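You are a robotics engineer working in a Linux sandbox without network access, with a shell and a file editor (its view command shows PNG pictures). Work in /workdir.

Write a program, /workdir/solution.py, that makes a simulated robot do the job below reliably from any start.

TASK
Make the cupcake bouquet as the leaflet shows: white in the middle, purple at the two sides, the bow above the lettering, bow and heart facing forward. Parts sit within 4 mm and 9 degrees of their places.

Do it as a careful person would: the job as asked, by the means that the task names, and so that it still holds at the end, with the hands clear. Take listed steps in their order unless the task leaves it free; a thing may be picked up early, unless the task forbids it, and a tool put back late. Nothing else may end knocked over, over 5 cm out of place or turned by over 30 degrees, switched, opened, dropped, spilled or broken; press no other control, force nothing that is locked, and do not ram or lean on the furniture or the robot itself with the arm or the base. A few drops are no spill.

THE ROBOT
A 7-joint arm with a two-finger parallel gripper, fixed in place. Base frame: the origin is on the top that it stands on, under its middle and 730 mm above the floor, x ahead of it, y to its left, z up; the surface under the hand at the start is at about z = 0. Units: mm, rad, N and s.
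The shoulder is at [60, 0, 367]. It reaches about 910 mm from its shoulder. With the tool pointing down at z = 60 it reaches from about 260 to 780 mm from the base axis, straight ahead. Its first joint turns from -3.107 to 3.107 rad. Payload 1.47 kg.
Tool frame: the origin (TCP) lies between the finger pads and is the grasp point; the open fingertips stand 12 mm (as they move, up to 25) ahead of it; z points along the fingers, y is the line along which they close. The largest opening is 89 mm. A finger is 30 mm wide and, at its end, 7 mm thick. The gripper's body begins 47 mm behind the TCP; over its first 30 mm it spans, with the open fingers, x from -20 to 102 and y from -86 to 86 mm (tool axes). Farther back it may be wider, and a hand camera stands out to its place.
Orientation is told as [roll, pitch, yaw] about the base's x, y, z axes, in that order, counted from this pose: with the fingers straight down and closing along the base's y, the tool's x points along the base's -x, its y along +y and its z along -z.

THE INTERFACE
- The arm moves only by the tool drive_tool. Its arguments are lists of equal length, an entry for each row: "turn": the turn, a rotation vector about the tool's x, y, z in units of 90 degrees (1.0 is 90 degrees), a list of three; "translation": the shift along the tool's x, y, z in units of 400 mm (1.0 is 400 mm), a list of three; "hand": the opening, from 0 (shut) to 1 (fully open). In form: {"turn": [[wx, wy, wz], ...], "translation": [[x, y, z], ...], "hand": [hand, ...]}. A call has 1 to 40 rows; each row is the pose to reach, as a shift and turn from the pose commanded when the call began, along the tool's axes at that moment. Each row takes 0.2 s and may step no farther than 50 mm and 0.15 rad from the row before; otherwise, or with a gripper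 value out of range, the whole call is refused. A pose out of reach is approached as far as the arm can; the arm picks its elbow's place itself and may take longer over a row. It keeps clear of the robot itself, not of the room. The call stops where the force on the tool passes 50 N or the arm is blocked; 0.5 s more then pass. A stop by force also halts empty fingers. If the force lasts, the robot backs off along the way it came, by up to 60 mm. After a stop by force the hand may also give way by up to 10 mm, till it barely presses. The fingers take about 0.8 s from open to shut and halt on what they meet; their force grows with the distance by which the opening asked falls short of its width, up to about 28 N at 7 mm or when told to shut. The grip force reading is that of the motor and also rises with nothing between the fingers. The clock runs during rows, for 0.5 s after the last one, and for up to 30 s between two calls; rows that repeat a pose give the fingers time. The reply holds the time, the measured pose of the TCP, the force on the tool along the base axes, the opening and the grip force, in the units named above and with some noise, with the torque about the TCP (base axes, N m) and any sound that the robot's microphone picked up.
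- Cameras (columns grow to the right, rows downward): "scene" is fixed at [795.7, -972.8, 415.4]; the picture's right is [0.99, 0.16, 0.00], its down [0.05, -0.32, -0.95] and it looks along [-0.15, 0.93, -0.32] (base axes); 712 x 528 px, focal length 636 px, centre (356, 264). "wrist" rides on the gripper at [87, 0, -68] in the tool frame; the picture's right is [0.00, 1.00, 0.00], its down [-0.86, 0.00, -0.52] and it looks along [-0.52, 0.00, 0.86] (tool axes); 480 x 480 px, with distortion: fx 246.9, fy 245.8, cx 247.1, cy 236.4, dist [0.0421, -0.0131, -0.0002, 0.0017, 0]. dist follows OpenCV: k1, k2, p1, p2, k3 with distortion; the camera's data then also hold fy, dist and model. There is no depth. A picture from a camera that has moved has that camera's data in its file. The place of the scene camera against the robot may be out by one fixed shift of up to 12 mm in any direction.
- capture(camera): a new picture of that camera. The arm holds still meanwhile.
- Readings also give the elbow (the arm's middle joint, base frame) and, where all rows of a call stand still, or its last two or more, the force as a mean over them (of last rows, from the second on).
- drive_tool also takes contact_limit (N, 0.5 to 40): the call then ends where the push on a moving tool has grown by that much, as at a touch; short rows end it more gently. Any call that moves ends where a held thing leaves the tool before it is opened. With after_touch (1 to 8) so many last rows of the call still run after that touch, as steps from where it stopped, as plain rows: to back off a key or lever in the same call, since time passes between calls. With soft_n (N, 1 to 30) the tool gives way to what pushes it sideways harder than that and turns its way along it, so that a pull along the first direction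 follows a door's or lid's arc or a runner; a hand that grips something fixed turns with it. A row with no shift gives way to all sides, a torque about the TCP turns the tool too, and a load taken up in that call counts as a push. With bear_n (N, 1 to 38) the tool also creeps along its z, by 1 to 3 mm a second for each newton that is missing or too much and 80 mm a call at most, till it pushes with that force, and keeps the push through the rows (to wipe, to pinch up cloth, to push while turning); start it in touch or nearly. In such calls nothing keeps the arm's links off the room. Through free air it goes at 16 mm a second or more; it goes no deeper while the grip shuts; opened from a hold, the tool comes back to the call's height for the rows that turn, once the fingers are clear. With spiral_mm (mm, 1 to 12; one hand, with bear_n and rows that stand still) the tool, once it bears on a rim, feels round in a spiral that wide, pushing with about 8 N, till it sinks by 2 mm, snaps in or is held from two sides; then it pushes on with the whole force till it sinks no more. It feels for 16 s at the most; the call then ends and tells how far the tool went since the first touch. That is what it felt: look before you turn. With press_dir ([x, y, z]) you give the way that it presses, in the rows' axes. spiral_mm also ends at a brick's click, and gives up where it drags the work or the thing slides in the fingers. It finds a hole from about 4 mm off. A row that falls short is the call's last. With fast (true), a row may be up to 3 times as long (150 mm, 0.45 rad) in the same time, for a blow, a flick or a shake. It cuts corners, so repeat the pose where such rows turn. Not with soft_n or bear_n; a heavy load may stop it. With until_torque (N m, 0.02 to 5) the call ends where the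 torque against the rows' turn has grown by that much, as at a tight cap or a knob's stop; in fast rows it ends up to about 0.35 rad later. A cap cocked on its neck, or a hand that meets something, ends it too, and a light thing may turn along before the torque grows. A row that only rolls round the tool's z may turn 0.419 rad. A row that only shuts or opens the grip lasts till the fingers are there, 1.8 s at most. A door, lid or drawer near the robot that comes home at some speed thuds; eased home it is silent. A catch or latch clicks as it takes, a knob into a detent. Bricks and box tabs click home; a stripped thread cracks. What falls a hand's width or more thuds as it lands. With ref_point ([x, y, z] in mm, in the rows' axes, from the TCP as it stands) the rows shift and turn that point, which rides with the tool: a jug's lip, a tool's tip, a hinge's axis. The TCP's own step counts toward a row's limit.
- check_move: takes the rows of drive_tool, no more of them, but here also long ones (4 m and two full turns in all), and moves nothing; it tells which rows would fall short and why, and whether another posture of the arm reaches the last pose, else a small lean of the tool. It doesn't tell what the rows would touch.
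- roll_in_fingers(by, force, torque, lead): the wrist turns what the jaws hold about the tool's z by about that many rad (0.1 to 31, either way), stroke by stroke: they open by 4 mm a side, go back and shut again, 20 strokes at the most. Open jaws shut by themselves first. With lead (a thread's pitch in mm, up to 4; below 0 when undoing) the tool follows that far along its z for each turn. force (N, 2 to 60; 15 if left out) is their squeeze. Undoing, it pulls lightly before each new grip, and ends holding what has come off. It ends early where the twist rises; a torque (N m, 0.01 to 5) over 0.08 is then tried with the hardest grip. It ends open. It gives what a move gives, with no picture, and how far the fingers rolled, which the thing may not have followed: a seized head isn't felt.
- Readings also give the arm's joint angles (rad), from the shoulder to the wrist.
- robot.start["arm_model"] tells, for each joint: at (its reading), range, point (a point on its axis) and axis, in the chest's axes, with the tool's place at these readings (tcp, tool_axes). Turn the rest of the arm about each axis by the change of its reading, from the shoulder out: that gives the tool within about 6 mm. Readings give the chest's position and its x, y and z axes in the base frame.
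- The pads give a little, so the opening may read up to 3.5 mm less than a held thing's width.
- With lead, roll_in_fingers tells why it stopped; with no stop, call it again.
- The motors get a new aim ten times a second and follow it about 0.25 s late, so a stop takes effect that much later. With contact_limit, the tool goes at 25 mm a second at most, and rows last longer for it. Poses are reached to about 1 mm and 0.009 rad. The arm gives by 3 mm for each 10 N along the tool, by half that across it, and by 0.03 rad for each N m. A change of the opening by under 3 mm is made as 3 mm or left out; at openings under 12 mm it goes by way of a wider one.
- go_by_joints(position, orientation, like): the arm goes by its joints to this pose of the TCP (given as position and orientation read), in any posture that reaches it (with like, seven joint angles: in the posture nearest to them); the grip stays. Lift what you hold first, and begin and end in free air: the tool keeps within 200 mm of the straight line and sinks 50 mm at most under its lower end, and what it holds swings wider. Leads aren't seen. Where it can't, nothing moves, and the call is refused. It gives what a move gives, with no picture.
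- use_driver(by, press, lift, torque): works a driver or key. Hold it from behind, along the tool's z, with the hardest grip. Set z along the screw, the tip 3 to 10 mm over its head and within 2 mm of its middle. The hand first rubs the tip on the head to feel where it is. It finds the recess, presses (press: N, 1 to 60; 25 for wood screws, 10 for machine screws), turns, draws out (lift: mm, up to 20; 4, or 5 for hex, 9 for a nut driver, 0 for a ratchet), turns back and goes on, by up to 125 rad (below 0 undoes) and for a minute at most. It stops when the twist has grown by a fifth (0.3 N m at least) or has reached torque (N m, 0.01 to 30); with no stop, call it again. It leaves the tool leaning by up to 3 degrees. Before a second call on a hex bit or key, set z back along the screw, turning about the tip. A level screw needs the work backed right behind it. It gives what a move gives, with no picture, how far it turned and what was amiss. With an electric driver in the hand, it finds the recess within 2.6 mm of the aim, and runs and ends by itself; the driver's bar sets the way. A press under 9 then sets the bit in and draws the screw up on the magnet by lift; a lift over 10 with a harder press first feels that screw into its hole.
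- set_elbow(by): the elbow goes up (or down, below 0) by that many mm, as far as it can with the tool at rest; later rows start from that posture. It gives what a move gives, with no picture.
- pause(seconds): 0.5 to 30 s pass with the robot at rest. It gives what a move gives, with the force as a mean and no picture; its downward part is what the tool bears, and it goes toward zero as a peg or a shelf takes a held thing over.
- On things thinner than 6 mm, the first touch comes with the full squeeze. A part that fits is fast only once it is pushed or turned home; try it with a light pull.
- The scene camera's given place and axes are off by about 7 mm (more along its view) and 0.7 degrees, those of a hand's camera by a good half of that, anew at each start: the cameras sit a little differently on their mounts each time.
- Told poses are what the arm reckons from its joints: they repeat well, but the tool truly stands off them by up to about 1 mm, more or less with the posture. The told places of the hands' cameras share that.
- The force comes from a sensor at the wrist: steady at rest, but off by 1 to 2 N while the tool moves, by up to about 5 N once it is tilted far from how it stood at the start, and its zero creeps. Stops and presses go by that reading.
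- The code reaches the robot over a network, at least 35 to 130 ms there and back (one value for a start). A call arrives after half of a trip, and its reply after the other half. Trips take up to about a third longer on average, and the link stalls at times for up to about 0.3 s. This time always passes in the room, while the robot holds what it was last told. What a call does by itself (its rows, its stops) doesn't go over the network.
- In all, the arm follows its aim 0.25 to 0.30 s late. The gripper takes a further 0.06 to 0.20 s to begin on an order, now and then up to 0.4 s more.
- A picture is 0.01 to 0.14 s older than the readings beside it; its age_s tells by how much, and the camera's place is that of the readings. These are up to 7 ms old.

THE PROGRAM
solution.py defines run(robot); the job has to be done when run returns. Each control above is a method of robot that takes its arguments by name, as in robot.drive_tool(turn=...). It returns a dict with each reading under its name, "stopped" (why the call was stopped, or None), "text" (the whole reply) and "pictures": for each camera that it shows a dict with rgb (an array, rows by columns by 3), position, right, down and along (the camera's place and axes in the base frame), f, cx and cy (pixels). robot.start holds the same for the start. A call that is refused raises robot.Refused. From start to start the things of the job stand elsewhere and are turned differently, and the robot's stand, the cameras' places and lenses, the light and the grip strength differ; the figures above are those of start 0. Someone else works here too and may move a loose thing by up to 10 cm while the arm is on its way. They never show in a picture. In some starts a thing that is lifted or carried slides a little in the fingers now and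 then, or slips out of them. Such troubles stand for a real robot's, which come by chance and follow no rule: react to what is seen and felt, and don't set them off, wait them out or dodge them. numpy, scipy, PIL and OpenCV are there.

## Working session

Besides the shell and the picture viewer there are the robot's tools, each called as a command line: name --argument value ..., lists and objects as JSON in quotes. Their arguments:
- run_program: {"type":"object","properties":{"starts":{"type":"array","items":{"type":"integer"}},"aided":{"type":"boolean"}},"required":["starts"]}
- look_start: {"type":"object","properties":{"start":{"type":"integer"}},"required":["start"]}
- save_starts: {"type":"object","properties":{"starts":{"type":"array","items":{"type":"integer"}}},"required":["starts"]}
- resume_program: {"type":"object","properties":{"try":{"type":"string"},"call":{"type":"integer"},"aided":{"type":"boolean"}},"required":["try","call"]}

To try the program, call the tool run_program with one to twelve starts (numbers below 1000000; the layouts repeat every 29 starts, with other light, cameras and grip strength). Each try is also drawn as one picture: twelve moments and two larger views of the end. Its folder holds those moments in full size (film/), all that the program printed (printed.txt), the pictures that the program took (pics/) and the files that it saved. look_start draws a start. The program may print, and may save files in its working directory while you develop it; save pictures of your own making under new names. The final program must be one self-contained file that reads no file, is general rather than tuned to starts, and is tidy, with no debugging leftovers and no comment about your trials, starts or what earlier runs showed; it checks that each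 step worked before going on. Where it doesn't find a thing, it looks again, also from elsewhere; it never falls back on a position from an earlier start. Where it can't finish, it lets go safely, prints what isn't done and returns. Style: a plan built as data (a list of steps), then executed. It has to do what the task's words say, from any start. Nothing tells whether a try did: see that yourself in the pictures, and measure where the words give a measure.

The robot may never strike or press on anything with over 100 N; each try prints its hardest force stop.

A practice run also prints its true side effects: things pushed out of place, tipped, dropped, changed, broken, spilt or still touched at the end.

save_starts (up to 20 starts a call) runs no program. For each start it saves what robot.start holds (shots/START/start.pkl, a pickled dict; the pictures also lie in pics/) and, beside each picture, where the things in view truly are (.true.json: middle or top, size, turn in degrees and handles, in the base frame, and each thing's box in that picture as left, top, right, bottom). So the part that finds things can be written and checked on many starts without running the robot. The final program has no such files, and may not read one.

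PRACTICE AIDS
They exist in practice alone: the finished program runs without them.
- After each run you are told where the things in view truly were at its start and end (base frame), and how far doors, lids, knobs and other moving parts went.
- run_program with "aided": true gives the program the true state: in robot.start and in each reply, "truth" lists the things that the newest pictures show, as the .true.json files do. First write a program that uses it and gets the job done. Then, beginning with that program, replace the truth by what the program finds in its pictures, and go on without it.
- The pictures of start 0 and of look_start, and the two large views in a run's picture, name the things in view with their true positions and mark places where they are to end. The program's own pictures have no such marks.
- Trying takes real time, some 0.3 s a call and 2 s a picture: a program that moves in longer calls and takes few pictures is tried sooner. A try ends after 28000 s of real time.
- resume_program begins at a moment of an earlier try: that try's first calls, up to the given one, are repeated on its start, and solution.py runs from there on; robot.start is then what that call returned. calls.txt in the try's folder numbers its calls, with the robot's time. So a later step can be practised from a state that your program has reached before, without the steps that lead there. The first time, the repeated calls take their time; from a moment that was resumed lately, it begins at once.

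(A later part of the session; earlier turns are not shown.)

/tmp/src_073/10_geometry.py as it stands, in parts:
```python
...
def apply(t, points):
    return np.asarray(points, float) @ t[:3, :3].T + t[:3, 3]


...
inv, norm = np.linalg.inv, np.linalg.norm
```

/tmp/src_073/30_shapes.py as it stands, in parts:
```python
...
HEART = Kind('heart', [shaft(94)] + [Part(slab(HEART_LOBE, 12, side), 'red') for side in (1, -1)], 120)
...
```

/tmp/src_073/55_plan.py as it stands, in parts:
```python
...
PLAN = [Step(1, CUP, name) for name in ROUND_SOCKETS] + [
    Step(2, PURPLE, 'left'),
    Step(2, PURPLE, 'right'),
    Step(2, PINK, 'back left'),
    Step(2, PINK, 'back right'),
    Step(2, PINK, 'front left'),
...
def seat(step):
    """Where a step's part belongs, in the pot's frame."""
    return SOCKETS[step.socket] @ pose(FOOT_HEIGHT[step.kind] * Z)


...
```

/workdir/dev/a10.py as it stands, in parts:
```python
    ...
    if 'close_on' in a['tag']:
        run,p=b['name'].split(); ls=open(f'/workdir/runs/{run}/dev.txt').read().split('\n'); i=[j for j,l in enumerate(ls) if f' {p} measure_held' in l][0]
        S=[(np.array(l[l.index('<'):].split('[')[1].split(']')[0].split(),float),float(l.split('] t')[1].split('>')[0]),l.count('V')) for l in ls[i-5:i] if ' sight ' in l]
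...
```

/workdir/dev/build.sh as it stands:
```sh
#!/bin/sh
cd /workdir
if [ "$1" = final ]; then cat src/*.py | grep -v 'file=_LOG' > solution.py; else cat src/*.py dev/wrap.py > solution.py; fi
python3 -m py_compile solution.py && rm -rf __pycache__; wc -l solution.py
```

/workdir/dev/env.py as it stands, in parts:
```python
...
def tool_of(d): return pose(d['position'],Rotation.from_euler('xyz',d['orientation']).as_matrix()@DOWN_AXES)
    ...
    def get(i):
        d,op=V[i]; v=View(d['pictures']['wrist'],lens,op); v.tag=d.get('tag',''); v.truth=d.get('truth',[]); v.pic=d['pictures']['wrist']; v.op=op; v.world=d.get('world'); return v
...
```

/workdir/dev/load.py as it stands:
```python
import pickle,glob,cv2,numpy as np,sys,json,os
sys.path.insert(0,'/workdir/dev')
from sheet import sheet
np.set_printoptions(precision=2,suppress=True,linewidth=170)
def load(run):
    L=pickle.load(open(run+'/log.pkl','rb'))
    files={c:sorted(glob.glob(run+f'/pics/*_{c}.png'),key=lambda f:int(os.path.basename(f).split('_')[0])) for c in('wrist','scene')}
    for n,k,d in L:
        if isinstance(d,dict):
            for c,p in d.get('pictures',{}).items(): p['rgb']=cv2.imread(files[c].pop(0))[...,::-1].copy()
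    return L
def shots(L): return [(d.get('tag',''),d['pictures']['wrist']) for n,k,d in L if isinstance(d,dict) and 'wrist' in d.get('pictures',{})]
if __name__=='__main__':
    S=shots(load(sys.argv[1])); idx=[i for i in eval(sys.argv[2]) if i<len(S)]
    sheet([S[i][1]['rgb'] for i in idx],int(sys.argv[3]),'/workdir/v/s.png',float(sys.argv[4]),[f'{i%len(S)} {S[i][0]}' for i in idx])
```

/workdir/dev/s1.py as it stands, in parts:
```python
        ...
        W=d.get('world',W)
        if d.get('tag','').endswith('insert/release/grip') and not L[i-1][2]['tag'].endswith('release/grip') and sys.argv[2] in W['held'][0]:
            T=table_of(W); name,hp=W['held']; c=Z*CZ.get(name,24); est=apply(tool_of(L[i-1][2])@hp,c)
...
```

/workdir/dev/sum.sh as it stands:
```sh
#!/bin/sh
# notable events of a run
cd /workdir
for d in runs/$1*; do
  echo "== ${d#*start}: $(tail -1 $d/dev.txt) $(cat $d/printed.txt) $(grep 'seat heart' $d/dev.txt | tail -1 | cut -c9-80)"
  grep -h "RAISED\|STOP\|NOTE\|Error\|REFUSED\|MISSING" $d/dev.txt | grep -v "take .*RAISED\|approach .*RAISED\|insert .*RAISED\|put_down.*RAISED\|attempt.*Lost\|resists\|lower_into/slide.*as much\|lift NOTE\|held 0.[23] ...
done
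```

run_program --starts '[247,248,249,250,251,253,254,255,263,264,266,267]'

```text
start 247: the program ran to its end; ended at 759 s after 541 calls; force stops 0; side effects: none; picture: runs/076_start247/film.png
truly, at the start (base frame, mm): bouquet pot middle [389.0, -32.0, 59.0], turned -131.0 degrees; green stem cup middle [617.0, 412.0, 27.0], turned -50.0 degrees; green stem cup middle [513.0, 279.0, 29.0], turned -126.0 degrees; green stem cup middle [573.0, 235.0, 29.0], turned -126.0 degrees; green stem cup middle [472.0, 223.0, 29.0], turned -126.0 degrees; green stem cup middle [430.0, 167.0, 29.0], turned -126.0 degrees; green stem cup middle [539.0, 116.0, 16.0], turned -122.0 degrees; green stem cup middle [686.0, 94.0, 19.0], turned -3.0 degrees; white rose cupcake middle [135.0, -175.0, 28.0], turned 147.0 degrees; purple rose cupcake middle [260.0, -325.0, 24.0], turned -133.0 degrees; pink rose cupcake middle [174.0, -117.0, 28.0], turned -119.0 degrees; pink rose cupcake middle [59.0, -292.0, 28.0], turned -72.0 degrees; purple rose cupcake middle [276.0, -155.0, 28.0], turned 164.0 degrees; pink rose cupcake middle [97.0, -234.0, 28.0], turned 22.0 degrees; pink rose cupcake middle [197.0, -216.0, 28.0], turned 69.0 degrees; pink bow pick middle [614.0, 292.0, 55.0], turned -126.0 degrees
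truly, at the end (base frame, mm): bouquet pot middle [389.0, -32.0, 59.0], turned -131.0 degrees; green stem cup middle [370.0, 29.0, 99.0], turned -178.0 degrees; green stem cup middle [435.0, 16.0, 99.0], turned -134.0 degrees; green stem cup middle [326.0, -21.0, 99.0], turned 16.0 degrees; green stem cup middle [456.0, -47.0, 99.0], turned -126.0 degrees; green stem cup middle [347.0, -84.0, 99.0], turned 179.0 degrees; green stem cup middle [391.0, -34.0, 117.0], turned -97.0 degrees; green stem cup middle [412.0, -97.0, 99.0], turned -2.0 degrees; white rose cupcake middle [390.0, -33.0, 145.0], turned -132.0 degrees; purple rose cupcake middle [444.0, 26.0, 124.0], turned -115.0 degrees; pink rose cupcake middle [313.0, -18.0, 124.0], turned -116.0 degrees; pink rose cupcake middle [470.0, -49.0, 124.0], turned -35.0 degrees; purple rose cupcake middle [338.0, -94.0, 124.0], turned 165.0 degrees; pink rose cupcake middle [366.0, 41.0, 124.0], turned 153.0 degrees; pink rose cupcake middle [417.0, -109.0, 124.0], turned 111.0 degrees; pink bow pick middle [318.0, 30.0, 112.0], turned -131.0 degrees

start 248: the program ran to its end; ended at 709 s after 526 calls; force stops 0; side effects: none; picture: runs/076_start248/film.png
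truly, at the start (base frame, mm): bouquet pot middle [288.0, -364.0, 59.0], turned -3.0 degrees; green stem cup middle [680.0, -155.0, 20.0], turned 8.0 degrees; green stem cup middle [586.0, -78.0, 19.0], turned -94.0 degrees; green stem cup middle [589.0, -267.0, 29.0], turned -179.0 degrees; green stem cup middle [577.0, -165.0, 20.0], turned -40.0 degrees; green stem cup middle [488.0, -81.0, 19.0], turned -60.0 degrees; green stem cup middle [422.0, -261.0, 20.0], turned -170.0 degrees; green stem cup middle [519.0, -269.0, 29.0], turned -179.0 degrees; white rose cupcake middle [70.0, -186.0, 28.0], turned 90.0 degrees; purple rose cupcake middle [16.0, -359.0, 24.0], turned -67.0 degrees; pink rose cupcake middle [308.0, -181.0, 24.0], turned -63.0 degrees; pink rose cupcake middle [-70.0, -186.0, 28.0], turned -129.0 degrees; purple rose cupcake middle [140.0, -260.0, 28.0], turned -82.0 degrees; pink rose cupcake middle [0.0, -186.0, 28.0], turned -35.0 degrees; pink rose cupcake middle [70.0, -260.0, 28.0], turned 12.0 degrees; pink bow pick middle [659.0, -265.0, 55.0], turned -179.0 degrees
truly, at the end (base frame, mm): bouquet pot middle [288.0, -364.0, 59.0], turned -3.0 degrees; green stem cup middle [288.0, -361.0, 117.0], turned -27.0 degrees; green stem cup middle [324.0, -305.0, 99.0], turned -148.0 degrees; green stem cup middle [252.0, -417.0, 99.0], turned 146.0 degrees; green stem cup middle [318.0, -420.0, 99.0], turned -129.0 degrees; green stem cup middle [258.0, -302.0, 99.0], turned -62.0 degrees; green stem cup middle [354.0, -365.0, 99.0], turned 79.0 degrees; green stem cup middle [222.0, -357.0, 99.0], turned 81.0 degrees; white rose cupcake middle [288.0, -361.0, 145.0], turned 130.0 degrees; purple rose cupcake middle [209.0, -356.0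, 124.0], turned -36.0 degrees; pink rose cupcake middle [332.0, -294.0, 124.0], turned -52.0 degrees; pink rose cupcake middle [244.0, -428.0, 124.0], turned -43.0 degrees; purple rose cupcake middle [368.0, -366.0, 124.0], turned -24.0 degrees; pink rose cupcake middle [324.0, -433.0, 124.0], turned -20.0 degrees; pink rose cupcake middle [252.0, -289.0, 124.0], turned 70.0 degrees; pink bow pick middle [284.0, -458.0, 112.0], turned -3.0 degrees

start 249: the program ran to its end; ended at 703 s after 523 calls; force stops 0; side effects: none; picture: runs/076_start249/film.png
truly, at the start (base frame, mm): bouquet pot middle [518.0, -143.0, 59.0], turned 140.0 degrees; green stem cup middle [219.0, 14.0, 19.0], turned 156.0 degrees; green stem cup middle [335.0, 154.0, 29.0], turned -56.0 degrees; green stem cup middle [397.0, 195.0, 29.0], turned -56.0 degrees; green stem cup middle [248.0, -105.0, 19.0], turned 165.0 degrees; green stem cup middle [323.0, -233.0, 19.0], turned -121.0 degrees; green stem cup middle [515.0, 76.0, 20.0], turned 102.0 degrees; green stem cup middle [435.0, 137.0, 29.0], turned -56.0 degrees; white rose cupcake middle [600.0, -384.0, 28.0], turned -154.0 degrees; purple rose cupcake middle [697.0, -414.0, 28.0], turned -107.0 degrees; pink rose cupcake middle [569.0, -321.0, 28.0], turned -60.0 degrees; pink rose cupcake middle [714.0, -502.0, 28.0], turned -93.0 degrees; purple rose cupcake middle [636.0, -289.0, 28.0], turned 34.0 degrees; pink rose cupcake middle [631.0, -447.0, 28.0], turned 81.0 degrees; pink rose cupcake middle [709.0, -200.0, 24.0], turned 117.0 degrees; pink bow pick middle [358.0, 253.0, 55.0], turned -56.0 degrees
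truly, at the end (base frame, mm): bouquet pot middle [518.0, -143.0, 59.0], turned 140.0 degrees; green stem cup middle [516.0, -145.0, 117.0], turned -78.0 degrees; green stem cup middle [505.0, -211.0, 99.0], turned -101.0 degrees; green stem cup middle [568.0, -187.0, 99.0], turned -156.0 degrees; green stem cup middle [527.0, -80.0, 99.0], turned 150.0 degrees; green stem cup middle [454.0, -168.0, 99.0], turned -125.0 degrees; green stem cup middle [579.0, -122.0, 99.0], turned 167.0 degrees; green stem cup middle [465.0, -103.0, 99.0], turned -34.0 degrees; white rose cupcake middle [516.0, -145.0, 145.0], turned -141.0 degrees; purple rose cupcake middle [454.0, -95.0, 124.0], turned 47.0 degrees; pink rose cupcake middle [502.0, -224.0, 124.0], turned -68.0 degrees; pink rose cupcake middle [529.0, -66.0, 124.0], turned 30.0 degrees; purple rose cupcake middle [578.0, -196.0, 124.0], turned -4.0 degrees; pink rose cupcake middle [592.0, -117.0, 124.0], turned 120.0 degrees; pink rose cupcake middle [441.0, -173.0, 124.0], turned 38.0 degrees; pink bow pick middle [578.0, -70.0, 112.0], turned 141.0 degrees

start 250: the program ran to its end; ended at 730 s after 533 calls; force stops 0; side effects: none; picture: runs/076_start250/film.png
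truly, at the start (base frame, mm): bouquet pot middle [351.0, -438.0, 59.0], turned -83.0 degrees; green stem cup middle [797.0, -230.0, 27.0], turned 172.0 degrees; green stem cup middle [722.0, -264.0, 23.0], turned 92.0 degrees; green stem cup middle [665.0, -309.0, 29.0], turned -177.0 degrees; green stem cup middle [591.0, -239.0, 29.0], turned -177.0 degrees; green stem cup middle [521.0, -243.0, 29.0], turned -177.0 degrees; green stem cup middle [501.0, -410.0, 19.0], turned -78.0 degrees; green stem cup middle [562.0, -313.0, 27.0], turned 172.0 degrees; white rose cupcake middle [116.0, -212.0, 28.0], turned 80.0 degrees; purple rose cupcake middle [23.0, -325.0, 26.0], turned 96.0 degrees; pink rose cupcake middle [185.0, -224.0, 28.0], turned 174.0 degrees; pink rose cupcake middle [-22.0, -189.0, 28.0], turned -139.0 degrees; purple rose cupcake middle [173.0, -297.0, 28.0], turned -92.0 degrees; pink rose cupcake middle [47.0, -201.0, 28.0], turned -45.0 degrees; pink rose cupcake middle [136.0, -411.0, 24.0], turned -147.0 degrees; pink bow pick middle [734.0, -305.0, 55.0], turned -177.0 degrees
truly, at the end (base frame, mm): bouquet pot middle [351.0, -439.0, 59.0], turned -83.0 degrees; green stem cup middle [301.0, -478.0, 99.0], turned -4.0 degrees; green stem cup middle [354.0, -438.0, 117.0], turned -5.0 degrees; green stem cup middle [415.0, -464.0, 99.0], turned -150.0 degrees; green stem cup middle [407.0, -398.0, 99.0], turned 104.0 degrees; green stem cup middle [346.0, -372.0, 99.0], turned 169.0 degrees; green stem cup middle [363.0, -504.0, 99.0], turned 14.0 degrees; green stem cup middle [293.0, -412.0, 99.0], turned 72.0 degrees; white rose cupcake middle [354.0, -439.0, 145.0], turned 85.0 degrees; purple rose cupcake middle [344.0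, -359.0, 124.0], turned 115.0 degrees; pink rose cupcake middle [428.0, -469.0, 124.0], turned -89.0 degrees; pink rose cupcake middle [280.0, -408.0, 124.0], turned -70.0 degrees; purple rose cupcake middle [365.0, -517.0, 124.0], turned 158.0 degrees; pink rose cupcake middle [290.0, -486.0, 124.0], turned 76.0 degrees; pink rose cupcake middle [418.0, -389.0, 124.0], turned -92.0 degrees; pink bow pick middle [258.0, -450.0, 112.0], turned -83.0 degrees

start 251: the program ran to its end; ended at 697 s after 508 calls; force stops 0; side effects: none; picture: runs/076_start251/film.png
truly, at the start (base frame, mm): bouquet pot middle [461.0, -60.0, 59.0], turned -141.0 degrees; green stem cup middle [661.0, 315.0, 20.0], turned 35.0 degrees; green stem cup middle [616.0, 218.0, 29.0], turned -135.0 degrees; green stem cup middle [642.0, 132.0, 23.0], turned -16.0 degrees; green stem cup middle [566.0, 169.0, 29.0], turned -135.0 degrees; green stem cup middle [355.0, 183.0, 19.0], turned 33.0 degrees; green stem cup middle [569.0, 67.0, 29.0], turned -135.0 degrees; green stem cup middle [665.0, -23.0, 19.0], turned -61.0 degrees; white rose cupcake middle [219.0, -129.0, 28.0], turned 129.0 degrees; purple rose cupcake middle [197.0, -256.0, 28.0], turned -96.0 degrees; pink rose cupcake middle [273.0, -85.0, 28.0], turned -137.0 degrees; pink rose cupcake middle [110.0, -217.0, 28.0], turned -90.0 degrees; purple rose cupcake middle [346.0, -181.0, 27.0], turned -7.0 degrees; pink rose cupcake middle [164.0, -173.0, 28.0], turned 4.0 degrees; pink rose cupcake middle [320.0, -294.0, 24.0], turned 67.0 degrees; pink bow pick middle [718.0, 216.0, 55.0], turned -135.0 degrees
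truly, at the end (base frame, mm): bouquet pot middle [461.0, -60.0, 59.0], turned -141.0 degrees; green stem cup middle [463.0, -62.0, 117.0], turned 25.0 degrees; green stem cup middle [515.0, -20.0, 99.0], turned -111.0 degrees; green stem cup middle [401.0, -38.0, 99.0], turned -172.0 degrees; green stem cup middle [525.0, -86.0, 99.0], turned -131.0 degrees; green stem cup middle [453.0, 4.0, 99.0], turned 0.0 degrees; green stem cup middle [411.0, -104.0, 99.0], turned -143.0 degrees; green stem cup middle [473.0, -128.0, 99.0], turned -63.0 degrees; white rose cupcake middle [463.0, -63.0, 145.0], turned 169.0 degrees; purple rose cupcake middle [400.0, -112.0, 124.0], turned -69.0 degrees; pink rose cupcake middle [451.0, 17.0, 124.0], turned 179.0 degrees; pink rose cupcake middle [475.0, -141.0, 124.0], turned 4.0 degrees; purple rose cupcake middle [526.0, -12.0, 124.0], turned 77.0 degrees; pink rose cupcake middle [388.0, -33.0, 124.0], turned 80.0 degrees; pink rose cupcake middle [537.0, -91.0, 124.0], turned 107.0 degrees; pink bow pick middle [402.0, 14.0, 112.0], turned -141.0 degrees

start 253: the program ran to its end; ended at 769 s after 551 calls; force stops 0; side effects: none; picture: runs/076_start253/film.png
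truly, at the start (base frame, mm): bouquet pot middle [373.0, -149.0, 59.0], turned -87.0 degrees; green stem cup middle [787.0, -200.0, 27.0], turned 149.0 degrees; green stem cup middle [660.0, -188.0, 20.0], turned 170.0 degrees; green stem cup middle [662.0, -289.0, 29.0], turned 176.0 degrees; green stem cup middle [598.0, -12.0, 19.0], turned 5.0 degrees; green stem cup middle [544.0, -101.0, 19.0], turned -162.0 degrees; green stem cup middle [522.0, -280.0, 29.0], turned 176.0 degrees; green stem cup middle [592.0, -285.0, 29.0], turned 176.0 degrees; white rose cupcake middle [170.0, -186.0, 28.0], turned 90.0 degrees; purple rose cupcake middle [78.0, -310.0, 26.0], turned 39.0 degrees; pink rose cupcake middle [240.0, -186.0, 28.0], turned -176.0 degrees; pink rose cupcake middle [-59.0, -242.0, 24.0], turned 111.0 degrees; purple rose cupcake middle [240.0, -260.0, 28.0], turned -82.0 degrees; pink rose cupcake middle [100.0, -186.0, 28.0], turned -35.0 degrees; pink rose cupcake middle [246.0, -362.0, 24.0], turned -157.0 degrees; pink bow pick middle [732.0, -294.0, 55.0], turned 176.0 degrees
truly, at the end (base frame, mm): bouquet pot middle [373.0, -149.0, 59.0], turned -87.0 degrees; green stem cup middle [320.0, -185.0, 99.0], turned -57.0 degrees; green stem cup middle [376.0, -149.0, 117.0], turned -152.0 degrees; green stem cup middle [317.0, -118.0, 99.0], turned -29.0 degrees; green stem cup middle [432.0, -113.0, 99.0], turned 71.0 degrees; green stem cup middle [373.0, -83.0, 99.0], turned -165.0 degrees; green stem cup middle [379.0, -215.0, 99.0], turned 137.0 degrees; green stem cup middle [435.0, -179.0, 99.0], turned -116.0 degrees; white rose cupcake middle [375.0, -147.0, 145.0], turned 102.0 degrees; purple rose cupcake middle [372.0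, -69.0, 124.0], turned -179.0 degrees; pink rose cupcake middle [443.0, -105.0, 124.0], turned -94.0 degrees; pink rose cupcake middle [305.0, -112.0, 124.0], turned -147.0 degrees; purple rose cupcake middle [380.0, -228.0, 124.0], turned -37.0 degrees; pink rose cupcake middle [309.0, -192.0, 124.0], turned -69.0 degrees; pink rose cupcake middle [447.0, -185.0, 124.0], turned -150.0 degrees; pink bow pick middle [279.0, -152.0, 112.0], turned -89.0 degrees

start 254: the program ran to its end; ended at 760 s after 536 calls; force stops 0; side effects: none; picture: runs/076_start254/film.png
truly, at the start (base frame, mm): bouquet pot middle [299.0, 33.0, 59.0], turned 49.0 degrees; green stem cup middle [530.0, 322.0, 19.0], turned 125.0 degrees; green stem cup middle [446.0, 275.0, 19.0], turned -161.0 degrees; green stem cup middle [598.0, 166.0, 29.0], turned -135.0 degrees; green stem cup middle [496.0, 169.0, 29.0], turned -135.0 degrees; green stem cup middle [446.0, 119.0, 29.0], turned -135.0 degrees; green stem cup middle [568.0, -128.0, 19.0], turned -24.0 degrees; green stem cup middle [548.0, 117.0, 29.0], turned -135.0 degrees; white rose cupcake middle [150.0, -155.0, 28.0], turned 137.0 degrees; purple rose cupcake middle [271.0, -399.0, 24.0], turned -48.0 degrees; pink rose cupcake middle [198.0, -104.0, 28.0], turned -129.0 degrees; pink rose cupcake middle [54.0, -256.0, 28.0], turned -82.0 degrees; purple rose cupcake middle [394.0, -193.0, 24.0], turned 149.0 degrees; pink rose cupcake middle [102.0, -206.0, 28.0], turned 12.0 degrees; pink rose cupcake middle [296.0, -297.0, 24.0], turned 53.0 degrees; pink bow pick middle [647.0, 216.0, 55.0], turned -135.0 degrees
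truly, at the end (base frame, mm): bouquet pot middle [299.0, 33.0, 59.0], turned 49.0 degrees; green stem cup middle [275.0, 98.0, 99.0], turned 80.0 degrees; green stem cup middle [319.0, -27.0, 99.0], turned 146.0 degrees; green stem cup middle [297.0, 35.0, 117.0], turned -18.0 degrees; green stem cup middle [232.0, 48.0, 99.0], turned -153.0 degrees; green stem cup middle [253.0, -15.0, 99.0], turned -113.0 degrees; green stem cup middle [340.0, 86.0, 99.0], turned 25.0 degrees; green stem cup middle [362.0, 23.0, 99.0], turned -131.0 degrees; white rose cupcake middle [297.0, 35.0, 145.0], turned -161.0 degrees; purple rose cupcake middle [349.0, 96.0, 124.0], turned 61.0 degrees; pink rose cupcake middle [376.0, 20.0, 124.0], turned -61.0 degrees; pink rose cupcake middle [218.0, 50.0, 124.0], turned 120.0 degrees; purple rose cupcake middle [245.0, -25.0, 124.0], turned 127.0 degrees; pink rose cupcake middle [324.0, -40.0, 124.0], turned 97.0 degrees; pink rose cupcake middle [271.0, 111.0, 124.0], turned -155.0 degrees; pink bow pick middle [371.0, -28.0, 112.0], turned 49.0 degrees

start 255: the program ran to its end; ended at 729 s after 527 calls; force stops 0; side effects: none; picture: runs/076_start255/film.png
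truly, at the start (base frame, mm): bouquet pot middle [395.0, 50.0, 59.0], turned 131.0 degrees; green stem cup middle [718.0, 309.0, 27.0], turned 92.0 degrees; green stem cup middle [616.0, 218.0, 29.0], turned -135.0 degrees; green stem cup middle [706.0, -72.0, 19.0], turned 96.0 degrees; green stem cup middle [566.0, 169.0, 29.0], turned -135.0 degrees; green stem cup middle [517.0, 120.0, 29.0], turned -135.0 degrees; green stem cup middle [582.0, -13.0, 19.0], turned -170.0 degrees; green stem cup middle [707.0, 46.0, 19.0], turned 141.0 degrees; white rose cupcake middle [186.0, -133.0, 28.0], turned 132.0 degrees; purple rose cupcake middle [256.0, -347.0, 24.0], turned 15.0 degrees; pink rose cupcake middle [291.0, -99.0, 28.0], turned 23.0 degrees; pink rose cupcake middle [81.0, -289.0, 27.0], turned -29.0 degrees; purple rose cupcake middle [342.0, -163.0, 26.0], turned -21.0 degrees; pink rose cupcake middle [133.0, -179.0, 28.0], turned 7.0 degrees; pink rose cupcake middle [291.0, -264.0, 24.0], turned 56.0 degrees; pink bow pick middle [718.0, 216.0, 55.0], turned -135.0 degrees
truly, at the end (base frame, mm): bouquet pot middle [395.0, 50.0, 59.0], turned 132.0 degrees; green stem cup middle [393.0, 48.0, 117.0], turned -32.0 degrees; green stem cup middle [413.0, 111.0, 99.0], turned 163.0 degrees; green stem cup middle [458.0, 61.0, 99.0], turned 160.0 degrees; green stem cup middle [371.0, -15.0, 99.0], turned -178.0 degrees; green stem cup middle [349.0, 97.0, 99.0], turned -147.0 degrees; green stem cup middle [328.0, 34.0, 99.0], turned -68.0 degrees; green stem cup middle [436.0, -2.0, 99.0], turned 124.0 degrees; white rose cupcake middle [393.0, 48.0, 145.0], turned 172.0 degrees; purple rose cupcake middle [340.0, 108.0, 124.0], turned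 136.0 degrees; pink rose cupcake middle [314.0, 32.0, 124.0], turned 99.0 degrees; pink rose cupcake middle [367.0, -28.0, 124.0], turned -5.0 degrees; purple rose cupcake middle [445.0, -12.0, 124.0], turned -62.0 degrees; pink rose cupcake middle [417.0, 124.0, 124.0], turned 98.0 degrees; pink rose cupcake middle [471.0, 64.0, 124.0], turned 61.0 degrees; pink bow pick middle [465.0, 112.0, 112.0], turned 132.0 degrees

start 263: the program ran to its end; ended at 684 s after 521 calls; force stops 0; side effects: none; picture: runs/076_start263/film.png
truly, at the start (base frame, mm): bouquet pot middle [382.0, -235.0, 59.0], turned 3.0 degrees; green stem cup middle [830.0, -281.0, 27.0], turned -180.0 degrees; green stem cup middle [720.0, -234.0, 20.0], turned -59.0 degrees; green stem cup middle [562.0, -514.0, 19.0], turned -9.0 degrees; green stem cup middle [637.0, -256.0, 29.0], turned 174.0 degrees; green stem cup middle [536.0, -207.0, 19.0], turned -38.0 degrees; green stem cup middle [560.0, -322.0, 29.0], turned 174.0 degrees; green stem cup middle [569.0, -435.0, 19.0], turned 156.0 degrees; white rose cupcake middle [125.0, -209.0, 28.0], turned 112.0 degrees; purple rose cupcake middle [28.0, -427.0, 24.0], turned -106.0 degrees; pink rose cupcake middle [190.0, -183.0, 28.0], turned -154.0 degrees; pink rose cupcake middle [-5.0, -262.0, 28.0], turned -107.0 degrees; purple rose cupcake middle [218.0, -251.0, 28.0], turned -60.0 degrees; pink rose cupcake middle [60.0, -236.0, 28.0], turned -13.0 degrees; pink rose cupcake middle [153.0, -278.0, 28.0], turned 34.0 degrees; pink bow pick middle [769.0, -344.0, 55.0], turned 174.0 degrees
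truly, at the end (base frame, mm): bouquet pot middle [382.0, -235.0, 59.0], turned 3.0 degrees; green stem cup middle [382.0, -231.0, 117.0], turned 63.0 degrees; green stem cup middle [418.0, -287.0, 99.0], turned -125.0 degrees; green stem cup middle [351.0, -290.0, 99.0], turned -38.0 degrees; green stem cup middle [346.0, -176.0, 99.0], turned 156.0 degrees; green stem cup middle [448.0, -228.0, 99.0], turned -28.0 degrees; green stem cup middle [412.0, -172.0, 99.0], turned -175.0 degrees; green stem cup middle [316.0, -235.0, 99.0], turned -150.0 degrees; white rose cupcake middle [382.0, -232.0, 145.0], turned 142.0 degrees; purple rose cupcake middle [302.0, -235.0, 124.0], turned -28.0 degrees; pink rose cupcake middle [425.0, -299.0, 124.0], turned -157.0 degrees; pink rose cupcake middle [418.0, -160.0, 124.0], turned -1.0 degrees; purple rose cupcake middle [462.0, -228.0, 124.0], turned -12.0 degrees; pink rose cupcake middle [345.0, -303.0, 124.0], turned 66.0 degrees; pink rose cupcake middle [339.0, -164.0, 124.0], turned 93.0 degrees; pink bow pick middle [387.0, -328.0, 112.0], turned 3.0 degrees

start 264: the program ran to its end; ended at 756 s after 552 calls; force stops 0; side effects: none; picture: runs/076_start264/film.png
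truly, at the start (base frame, mm): bouquet pot middle [346.0, 301.0, 59.0], turned -90.0 degrees; green stem cup middle [136.0, 638.0, 19.0], turned -1.0 degrees; green stem cup middle [293.0, 607.0, 29.0], turned -93.0 degrees; green stem cup middle [367.0, 604.0, 29.0], turned -93.0 degrees; green stem cup middle [103.0, 475.0, 19.0], turned 69.0 degrees; green stem cup middle [187.0, 359.0, 19.0], turned -68.0 degrees; green stem cup middle [416.0, 456.0, 16.0], turned 137.0 degrees; green stem cup middle [364.0, 534.0, 29.0], turned -93.0 degrees; white rose cupcake middle [244.0, 52.0, 28.0], turned 175.0 degrees; purple rose cupcake middle [339.0, -56.0, 28.0], turned -139.0 degrees; pink rose cupcake middle [250.0, 121.0, 28.0], turned -91.0 degrees; pink rose cupcake middle [232.0, -88.0, 28.0], turned -44.0 degrees; purple rose cupcake middle [372.0, 144.0, 27.0], turned 95.0 degrees; pink rose cupcake middle [238.0, -18.0, 28.0], turned 50.0 degrees; pink rose cupcake middle [317.0, 45.0, 28.0], turned 97.0 degrees; pink bow pick middle [370.0, 674.0, 55.0], turned -93.0 degrees
truly, at the end (base frame, mm): bouquet pot middle [346.0, 301.0, 59.0], turned -90.0 degrees; green stem cup middle [407.0, 268.0, 99.0], turned -33.0 degrees; green stem cup middle [349.0, 368.0, 99.0], turned -90.0 degrees; green stem cup middle [292.0, 334.0, 99.0], turned -98.0 degrees; green stem cup middle [350.0, 235.0, 99.0], turned 17.0 degrees; green stem cup middle [292.0, 267.0, 99.0], turned 4.0 degrees; green stem cup middle [349.0, 302.0, 117.0], turned 85.0 degrees; green stem cup middle [407.0, 335.0, 99.0], turned -73.0 degrees; white rose cupcake middle [349.0, 301.0, 145.0], turned -152.0 degrees; purple rose cupcake middle [350.0, 221.0, 124.0], turned -86.0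 degrees; pink rose cupcake middle [419.0, 261.0, 124.0], turned -134.0 degrees; pink rose cupcake middle [280.0, 341.0, 124.0], turned 66.0 degrees; purple rose cupcake middle [349.0, 382.0, 124.0], turned -138.0 degrees; pink rose cupcake middle [281.0, 260.0, 124.0], turned 136.0 degrees; pink rose cupcake middle [418.0, 342.0, 124.0], turned 179.0 degrees; pink bow pick middle [252.0, 301.0, 112.0], turned -90.0 degrees

start 266: the program ran to its end; ended at 709 s after 516 calls; force stops 0; side effects: none; picture: runs/076_start266/film.png
truly, at the start (base frame, mm): bouquet pot middle [356.0, -272.0, 59.0], turned -176.0 degrees; green stem cup middle [710.0, -181.0, 29.0], turned -180.0 degrees; green stem cup middle [640.0, -181.0, 29.0], turned -180.0 degrees; green stem cup middle [531.0, -426.0, 19.0], turned -64.0 degrees; green stem cup middle [570.0, -181.0, 29.0], turned -180.0 degrees; green stem cup middle [475.0, -62.0, 19.0], turned -159.0 degrees; green stem cup middle [473.0, -238.0, 20.0], turned -105.0 degrees; green stem cup middle [570.0, -255.0, 29.0], turned -180.0 degrees; white rose cupcake middle [101.0, -250.0, 28.0], turned 115.0 degrees; purple rose cupcake middle [69.0, -347.0, 28.0], turned 162.0 degrees; pink rose cupcake middle [344.0, -114.0, 24.0], turned 72.0 degrees; pink rose cupcake middle [-26.0, -309.0, 28.0], turned -104.0 degrees; purple rose cupcake middle [196.0, -288.0, 28.0], turned -57.0 degrees; pink rose cupcake middle [38.0, -280.0, 28.0], turned -10.0 degrees; pink rose cupcake middle [132.0, -317.0, 28.0], turned 37.0 degrees; pink bow pick middle [710.0, -255.0, 55.0], turned -180.0 degrees
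truly, at the end (base frame, mm): bouquet pot middle [356.0, -272.0, 59.0], turned -176.0 degrees; green stem cup middle [319.0, -220.0, 99.0], turned 104.0 degrees; green stem cup middle [326.0, -335.0, 99.0], turned 139.0 degrees; green stem cup middle [355.0, -275.0, 117.0], turned -146.0 degrees; green stem cup middle [422.0, -271.0, 99.0], turned -133.0 degrees; green stem cup middle [385.0, -216.0, 99.0], turned -177.0 degrees; green stem cup middle [289.0, -279.0, 99.0], turned -177.0 degrees; green stem cup middle [393.0, -331.0, 99.0], turned -118.0 degrees; white rose cupcake middle [355.0, -275.0, 145.0], turned 157.0 degrees; purple rose cupcake middle [276.0, -280.0, 124.0], turned -173.0 degrees; pink rose cupcake middle [311.0, -209.0, 124.0], turned 5.0 degrees; pink rose cupcake middle [320.0, -347.0, 124.0], turned -27.0 degrees; purple rose cupcake middle [436.0, -270.0, 124.0], turned -22.0 degrees; pink rose cupcake middle [391.0, -203.0, 124.0], turned 109.0 degrees; pink rose cupcake middle [401.0, -342.0, 124.0], turned 109.0 degrees; pink bow pick middle [350.0, -178.0, 112.0], turned -176.0 degrees

start 267: the program ran to its end; ended at 720 s after 524 calls; force stops 0; side effects: none; picture: runs/076_start267/film.png
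truly, at the start (base frame, mm): bouquet pot middle [463.0, -109.0, 59.0], turned -120.0 degrees; green stem cup middle [576.0, 279.0, 19.0], turned 52.0 degrees; green stem cup middle [406.0, 211.0, 19.0], turned -82.0 degrees; green stem cup middle [694.0, 162.0, 27.0], turned -31.0 degrees; green stem cup middle [604.0, 104.0, 29.0], turned -136.0 degrees; green stem cup middle [555.0, 55.0, 29.0], turned -136.0 degrees; green stem cup middle [606.0, 2.0, 29.0], turned -136.0 degrees; green stem cup middle [699.0, 16.0, 16.0], turned -149.0 degrees; white rose cupcake middle [165.0, -195.0, 28.0], turned 131.0 degrees; purple rose cupcake middle [306.0, -371.0, 24.0], turned -61.0 degrees; pink rose cupcake middle [217.0, -149.0, 28.0], turned -135.0 degrees; pink rose cupcake middle [59.0, -287.0, 28.0], turned -88.0 degrees; purple rose cupcake middle [295.0, -225.0, 28.0], turned 87.0 degrees; pink rose cupcake middle [112.0, -241.0, 28.0], turned 6.0 degrees; pink rose cupcake middle [213.0, -251.0, 28.0], turned 53.0 degrees; pink bow pick middle [756.0, 149.0, 55.0], turned -136.0 degrees
truly, at the end (base frame, mm): bouquet pot middle [463.0, -109.0, 59.0], turned -120.0 degrees; green stem cup middle [433.0, -168.0, 99.0], turned -53.0 degrees; green stem cup middle [433.0, -53.0, 99.0], turned -127.0 degrees; green stem cup middle [400.0, -110.0, 99.0], turned 47.0 degrees; green stem cup middle [499.0, -168.0, 99.0], turned -144.0 degrees; green stem cup middle [500.0, -53.0, 99.0], turned 180.0 degrees; green stem cup middle [532.0, -111.0, 99.0], turned 162.0 degrees; green stem cup middle [466.0, -111.0, 117.0], turned -47.0 degrees; white rose cupcake middle [466.0, -112.0, 145.0], turned 163.0 degrees; purple rose cupcake middle [507.0, -41.0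, 124.0], turned 46.0 degrees; pink rose cupcake middle [386.0, -110.0, 124.0], turned 178.0 degrees; pink rose cupcake middle [506.0, -180.0, 124.0], turned 21.0 degrees; purple rose cupcake middle [426.0, -180.0, 124.0], turned 82.0 degrees; pink rose cupcake middle [427.0, -41.0, 124.0], turned 112.0 degrees; pink rose cupcake middle [546.0, -111.0, 124.0], turned 44.0 degrees; pink bow pick middle [383.0, -61.0, 112.0], turned -120.0 degrees
```

```bash
cd /workdir; dev/sum.sh 076 140 | grep -v "close_on/grip stopped"; rm -rf /tmp/src_076; cp -r src /tmp/src_076; cd dev; python3 - <<'EOF'
from env import *
for run in sorted(glob.glob('/workdir/runs/07[36]*')):
    L=pickle.load(open(run+'/log.pkl','rb')); out={}
    for i,(n,k,d) in enumerate(L):
        if isinstance(d,dict) and 'world' in d and d['world']['held'] and d['world']['held'][0] in('heart','bow') and 'lower_into' in d['tag']:
            w=d['world']; p=tool_of([x[2] for x in L[:i] if isinstance(x[2],dict) and 'orientation' in x[2]][-1])@w['held'][1]
            out[w['held'][0]]=round(float(p[:3,0]@w['things'][0][1][:3,0]),2)
    print(run[-3:],list(out.values()),end='; ')
EOF
```

```text
== 247: real 1389 cpu 247 calls 542 pics 140  heart back 3 score 0.69 tilt 0.6 0.7 [ 0.3  -0.06  0.29] 
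240 STOP fetch/take/withdraw/slide stopped in row 1: the held thing left the tool
389 STOP fetch/set_aside/take/withdraw/slide stopped in row 1: the held thing left the tool
== 248: real 1344 cpu 241 calls 527 pics 142  heart back 3 score 0.69 tilt 0.4 0.4 [ 0.27 -0.01  0.12] 
   held 0.87 [ 4.01 -0.19 -3.73] [-0.06 -1.45  0.05] NOTE
   held 0.47 [-0.18 -0.3   3.24] [ 0.02  1.29 -0.01] NOTE
== 249: real 1007 cpu 99 calls 524 pics 145  heart back 3 score 0.61 tilt 2.6 2.6 [4.14 0.09 0.07] 
c209 p62 sight [<stem cup [219.3  14.5  29.2] t0.1> [V V]] RAISED Lost('the stem cup is not where it was')
== 250: real 1081 cpu 116 calls 534 pics 140  heart back 3 score 0.72 tilt 0.2 0.2 [-0.    0.13 -0.37] 
c367 p99 attempt [pink cupcake@front left] RAISED Trouble('the hand did not get to the pink cupcake')
== 251: real 1210 cpu 164 calls 509 pics 139  heart back 3 score 0.64 tilt 0.4 0.9 [-0.14  0.15 -0.01] 
== 253: real 1135 cpu 118 calls 552 pics 143  heart back 3 score 0.72 tilt 2.0 2.0 [ 4.09 -0.31  0.1 ] 
   held 0.79 [-1.83  0.43  1.2 ] [ 0.02  0.16 -0.  ] NOTE
   gauge 0.65 0.00 [ 0.26 -0.41 -5.86] [ 0.23 -0.2  -5.86] NOTE
   gauge 0.70 0.93 [-5.93 -0.41  0.84] [ 0.27 -0.36  0.59] NOTE
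c520 p134 attempt [bow@front] RAISED Trouble('the bow did not go in')
== 254: real 1303 cpu 212 calls 537 pics 142  heart back 3 score 0.50 tilt 2.3 2.4 [ 0.15  4.77 -0.15] 
c245 p72 sight [<purple cupcake [ 272.  -398.3   29. ] t4.7> [V]] RAISED Lost('the purple cupcake is not where it was')
264 STOP fetch/take/withdraw/slide stopped in row 1: the held thing left the tool
== 255: real 1328 cpu 239 calls 528 pics 141  heart back 3 score 0.70 tilt 0.2 0.2 [0.05 0.03 0.05] 
241 STOP insert/lower_into/slide stopped in row 10: the held thing left the tool
   held 0.60 [-1.42 -0.26 -0.42] [0.02 0.43 0.01] NOTE
   held 0.77 [ 2.23  0.43 -1.26] [ 0.01 -0.09 -0.01] NOTE
   gauge 0.70 0.98 [ 2.35 -0.21  0.97] [ 0.32 -0.04  0.95] NOTE
== 263: real 1004 cpu 89 calls 522 pics 136  heart back 3 score 0.57 tilt 0.1 0.2 [0.4  0.15 0.48] 
== 264: real 1098 cpu 115 calls 553 pics 146  heart back 3 score 0.71 tilt 0.1 0.3 [-0.03  0.01  0.05] 
   held 0.73 [-0.84  0.23  2.28] [-0.15 -2.18  0.04] NOTE
481 STOP insert/hover_over/go_to_work/go/travel/<genexpr>/swing the held thing left the tool
c482 p128 measure_held [] RAISED Lost('the bow is not where it was')
== 266: real 1113 cpu 122 calls 517 pics 144  heart back 3 score 0.79 tilt 2.8 2.8 [-4.9  -1.95 -0.21] 
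c78 p27 sight [<stem cup [ 530.3 -426.    27.9] t0.1> [V V]] RAISED Lost('the stem cup is not where it was')
== 267: real 1033 cpu 92 calls 525 pics 136  heart back 3 score 0.65 tilt 1.3 1.3 [3.41 0.34 0.01] 
224 [1.0, 1.0]; 225 [1.0, 1.0]; 226 [1.0, 1.0]; 227 [1.0, 1.0]; 228 [1.0, 1.0]; 229 [1.0, 1.0]; 230 [1.0, 1.0]; 231 [1.0, 1.0]; 232 [1.0, 1.0]; 233 [1.0, 1.0]; 243 [1.0, 1.0]; 252 [1.0, 1.0]; 247 [1.0, 1.0]; 248 [1.0, 1.0]; 249 [1.0, 1.0]; 250 [1.0, 1.0]; 251 [1.0, 1.0]; 253 [1.0, 1.0]; 254 [1.0, 1.0]; 255 [1.0, 1.0]; 263 [1.0, 1.0]; 264 [1.0, -1.0]; 266 [1.0, 1.0]; 267 [1.0, 1.0]; 
```

```bash
cd /workdir/dev; cat > a22.py <<'EOF'
from env import *
import re
for run in sorted(glob.glob('/workdir/runs/'+sys.argv[1])):
    if not os.path.exists(run+'/log.pkl'): continue
    L=pickle.load(open(run+'/log.pkl','rb')); w=None; row=None
    for i,(n,k,d) in enumerate(L):
        if not isinstance(d,dict): continue
        w=d.get('world',w)
        if w and w['held'] and w['held'][0]=='heart' and 'insert/release' in d.get('tag',''):
            W=[x[2]['world'] for x in L if isinstance(x[2],dict) and 'world' in x[2]][-1]
            s=W['things'][0][1]@seat(PLAN[14])
            S=[x[2] for x in L[i-8:i+1] if isinstance(x[2],dict) and 'orientation' in x[2] and x[0]!='capture']
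            p=inv(s)@tool_of(d)@w['held'][1]
            row=(apply(p,HEART.middle)-HEART.middle,p[:3,3],np.subtract(S[-2]['force'],S[-1]['force'])@s[:3,:3],np.subtract(S[-2]['moment'],S[-1]['moment'])@s[:3,:3],(inv(s)@tool_of(d))[0,[0,2]])
    t=[l for l in open(run+'/dev.txt') if 'seat heart' in l]
    if row and t: print(run[-3:],'end',re.sub(r'\s+',' ',t[-1][t[-1].index('['):].strip())[:-6].ljust(13),'head',row[0].round(1),'foot',row[1][:2].round(1),'F',row[2].round(1),'M',row[3][:2].round(2),row[4].round(1))
EOF
python3 a22.py '07[356]*'
```

```text
224 end [-0.29 -0.1   head [-0.6  0.4  0.9] foot [-1.8  0.3] F [-0.2  0.1 -0.1] M [-0.01  0.01] [ 0.9 -0.5]
225 end [-1.95 -0.4   head [-0.1 -0.5  1.4] foot [-0.   0.2] F [ 1.   0.2 -0.1] M [-0.01 -0.08] [ 1.  -0.3]
226 end [ 2.95 -0.11  head [ 0.7  0.8 -0.1] foot [0.2 0.7] F [0.6 0.1 0.1] M [ 0.04 -0.08] [-0. -0.]
227 end [ 0.2 -2.3    head [-0.7  0.5  0.5] foot [-0.8  0.5] F [-0.2 -0.  -0.4] M [ 0.   -0.02] [ 1.  -0.3]
228 end [-0.32 0.32   head [-0.1  0.9  1.4] foot [-0.2  1.1] F [ 0.   0.  -0.1] M [0. 0.] [ 1. -0.]
229 end [3.26 0.4     head [0.8 0.1 1.8] foot [-0.9 -0.2] F [-1.6 -0.1  0.2] M [-0.04  0.2 ] [ 0.8 -0.5]
230 end [ 0.15 -0.01  head [-0.2 -0.1  1.1] foot [-0.3  0.4] F [ 0.3 -0.4 -0. ] M [-0.01 -0.03] [-1.   0.3]
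231 end [-0.17 0.25   head [-0.5  0.1  1.4] foot [-0.7  0.8] F [-0.1 -0.6 -0.1] M [-0.08 -0.03] [ 1.  -0.3]
232 end [0.08 0.28    head [0.  0.8 0.5] foot [-0.1  0.6] F [ 1.3 -1.3  0.8] M [-0.03 -0.13] [ 1. -0.]
233 end [ 0.18 0.03   head [-0.1  0.8  1. ] foot [-0.1  0.9] F [-0.  -0.1 -0.3] M [-0.01 -0.01] [-1. -0.]
243 end [4.19 0.92    head [-0.7  0.3  1. ] foot [0.5 0.7] F [-2.7 -0.6  1.3] M [-0.05  0.27] [ 0.9 -0.5]
252 end [ 1.13 -4.29  head [-0.6  0.5  1.4] foot [-0.6  1. ] F [ 0.1  0.2 -0.3] M [-0.01  0.03] [ 0.7 -0.7]
234 end [-4.59 0.24   head [-0.7 -0.2  1.6] foot [-2.2  0.9] F [-0.3 -0.1  0.6] M [-0.03  0.09] [ 0.7 -0.7]
238 end [0.05 0.15    head [-0.7  0.4  1.1] foot [-0.5  0.7] F [ 0.  -0.2 -0.2] M [-0.01  0.  ] [ 0.9 -0.5]
241 end [ 5.07 0.19   head [-1.2  0.4 -0.2] foot [-0.9  0.5] F [2.3 0.4 1.7] M [-0.  -0.3] [ 0.9 -0.5]
247 end [ 0.3 -0.06   head [-0.8  0.3  1. ] foot [-0.8  1.1] F [0. 0. 0.] M [ 0.01 -0.02] [-1.  0.]
248 end [ 0.27 -0.01  head [-0.6  0.2 -0.3] foot [0.1 0.5] F [1.4 0.8 2.5] M [ 0.15 -0.11] [ 1.  -0.3]
249 end [4.14 0.09    head [-0.5  0.2  1.4] foot [-1.8  1. ] F [-0.  -0.1 -0.2] M [ 0.03 -0.03] [-1. -0.]
250 end [-0. 0.13     head [-0.7 -0.5  1.7] foot [-1.3 -0. ] F [-0.1 -0.1 -0.2] M [0.   0.03] [ 0.9 -0.5]
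251 end [-0.14 0.15   head [-0.3 -0.1  0.9] foot [-0.3  0.6] F [-0.4 -0.  -0.2] M [0.03 0.04] [ 1.  -0.3]
253 end [ 4.09 -0.31  head [-0.1 -0.   2. ] foot [-1.1  0.3] F [-0.9 -0.2  0.3] M [0.  0.1] [ 0.9 -0.5]
254 end [ 0.15 4.77   head [-0.   0.1  1.2] foot [-0.5  0.4] F [ 0.2 -0.2 -0. ] M [0.03 0.01] [ 1.  -0.3]
255 end [0.05 0.03    head [ 0.5 -0.5  3.2] foot [1.3 1.2] F [0.6 0.3 2.2] M [ 0.08 -0.09] [ 1.  -0.3]
263 end [0.4 0.15     head [-1.   0.3  1.3] foot [-1.3  0.8] F [-0.1 -0.3 -0. ] M [-0.09  0.05] [ 0.7 -0.7]
264 end [-0.03 0.01   head [-0.3  0.2  0.4] foot [-0.3  0.6] F [-0.3 -0.8  0.4] M [-0.06  0.  ] [ 0.9 -0.5]
266 end [-4.9 -1.95   head [-0.  -0.1  6.4] foot [0.3 0.1] F [0. 0. 0.] M [-0.01 -0.01] [ 1.  -0.3]
267 end [3.41 0.34    head [0.2 0.6 1.5] foot [-0.2  0.8] F [-0.6 -0.2  0.1] M [-0.02  0.08] [ 0.9 -0.5]
```

```bash
cd /workdir && dev/build.sh final && wc -l solution.py && awk 'length>120' solution.py | wc -l && grep -n "_LOG\|print(\|open(" solution.py | head && python3 -c "import ast;ast.parse(open('solution.py').read());print('ok')" && diff -rq src /tmp/src_076; cp solution.py /tmp/solution_final_076.py
```

```text
2078 solution.py
2078 solution.py
0
2077:        print(f'Stopped because {trouble}. Not done: {", ".join(left) or "the last check"}.')
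ok
```

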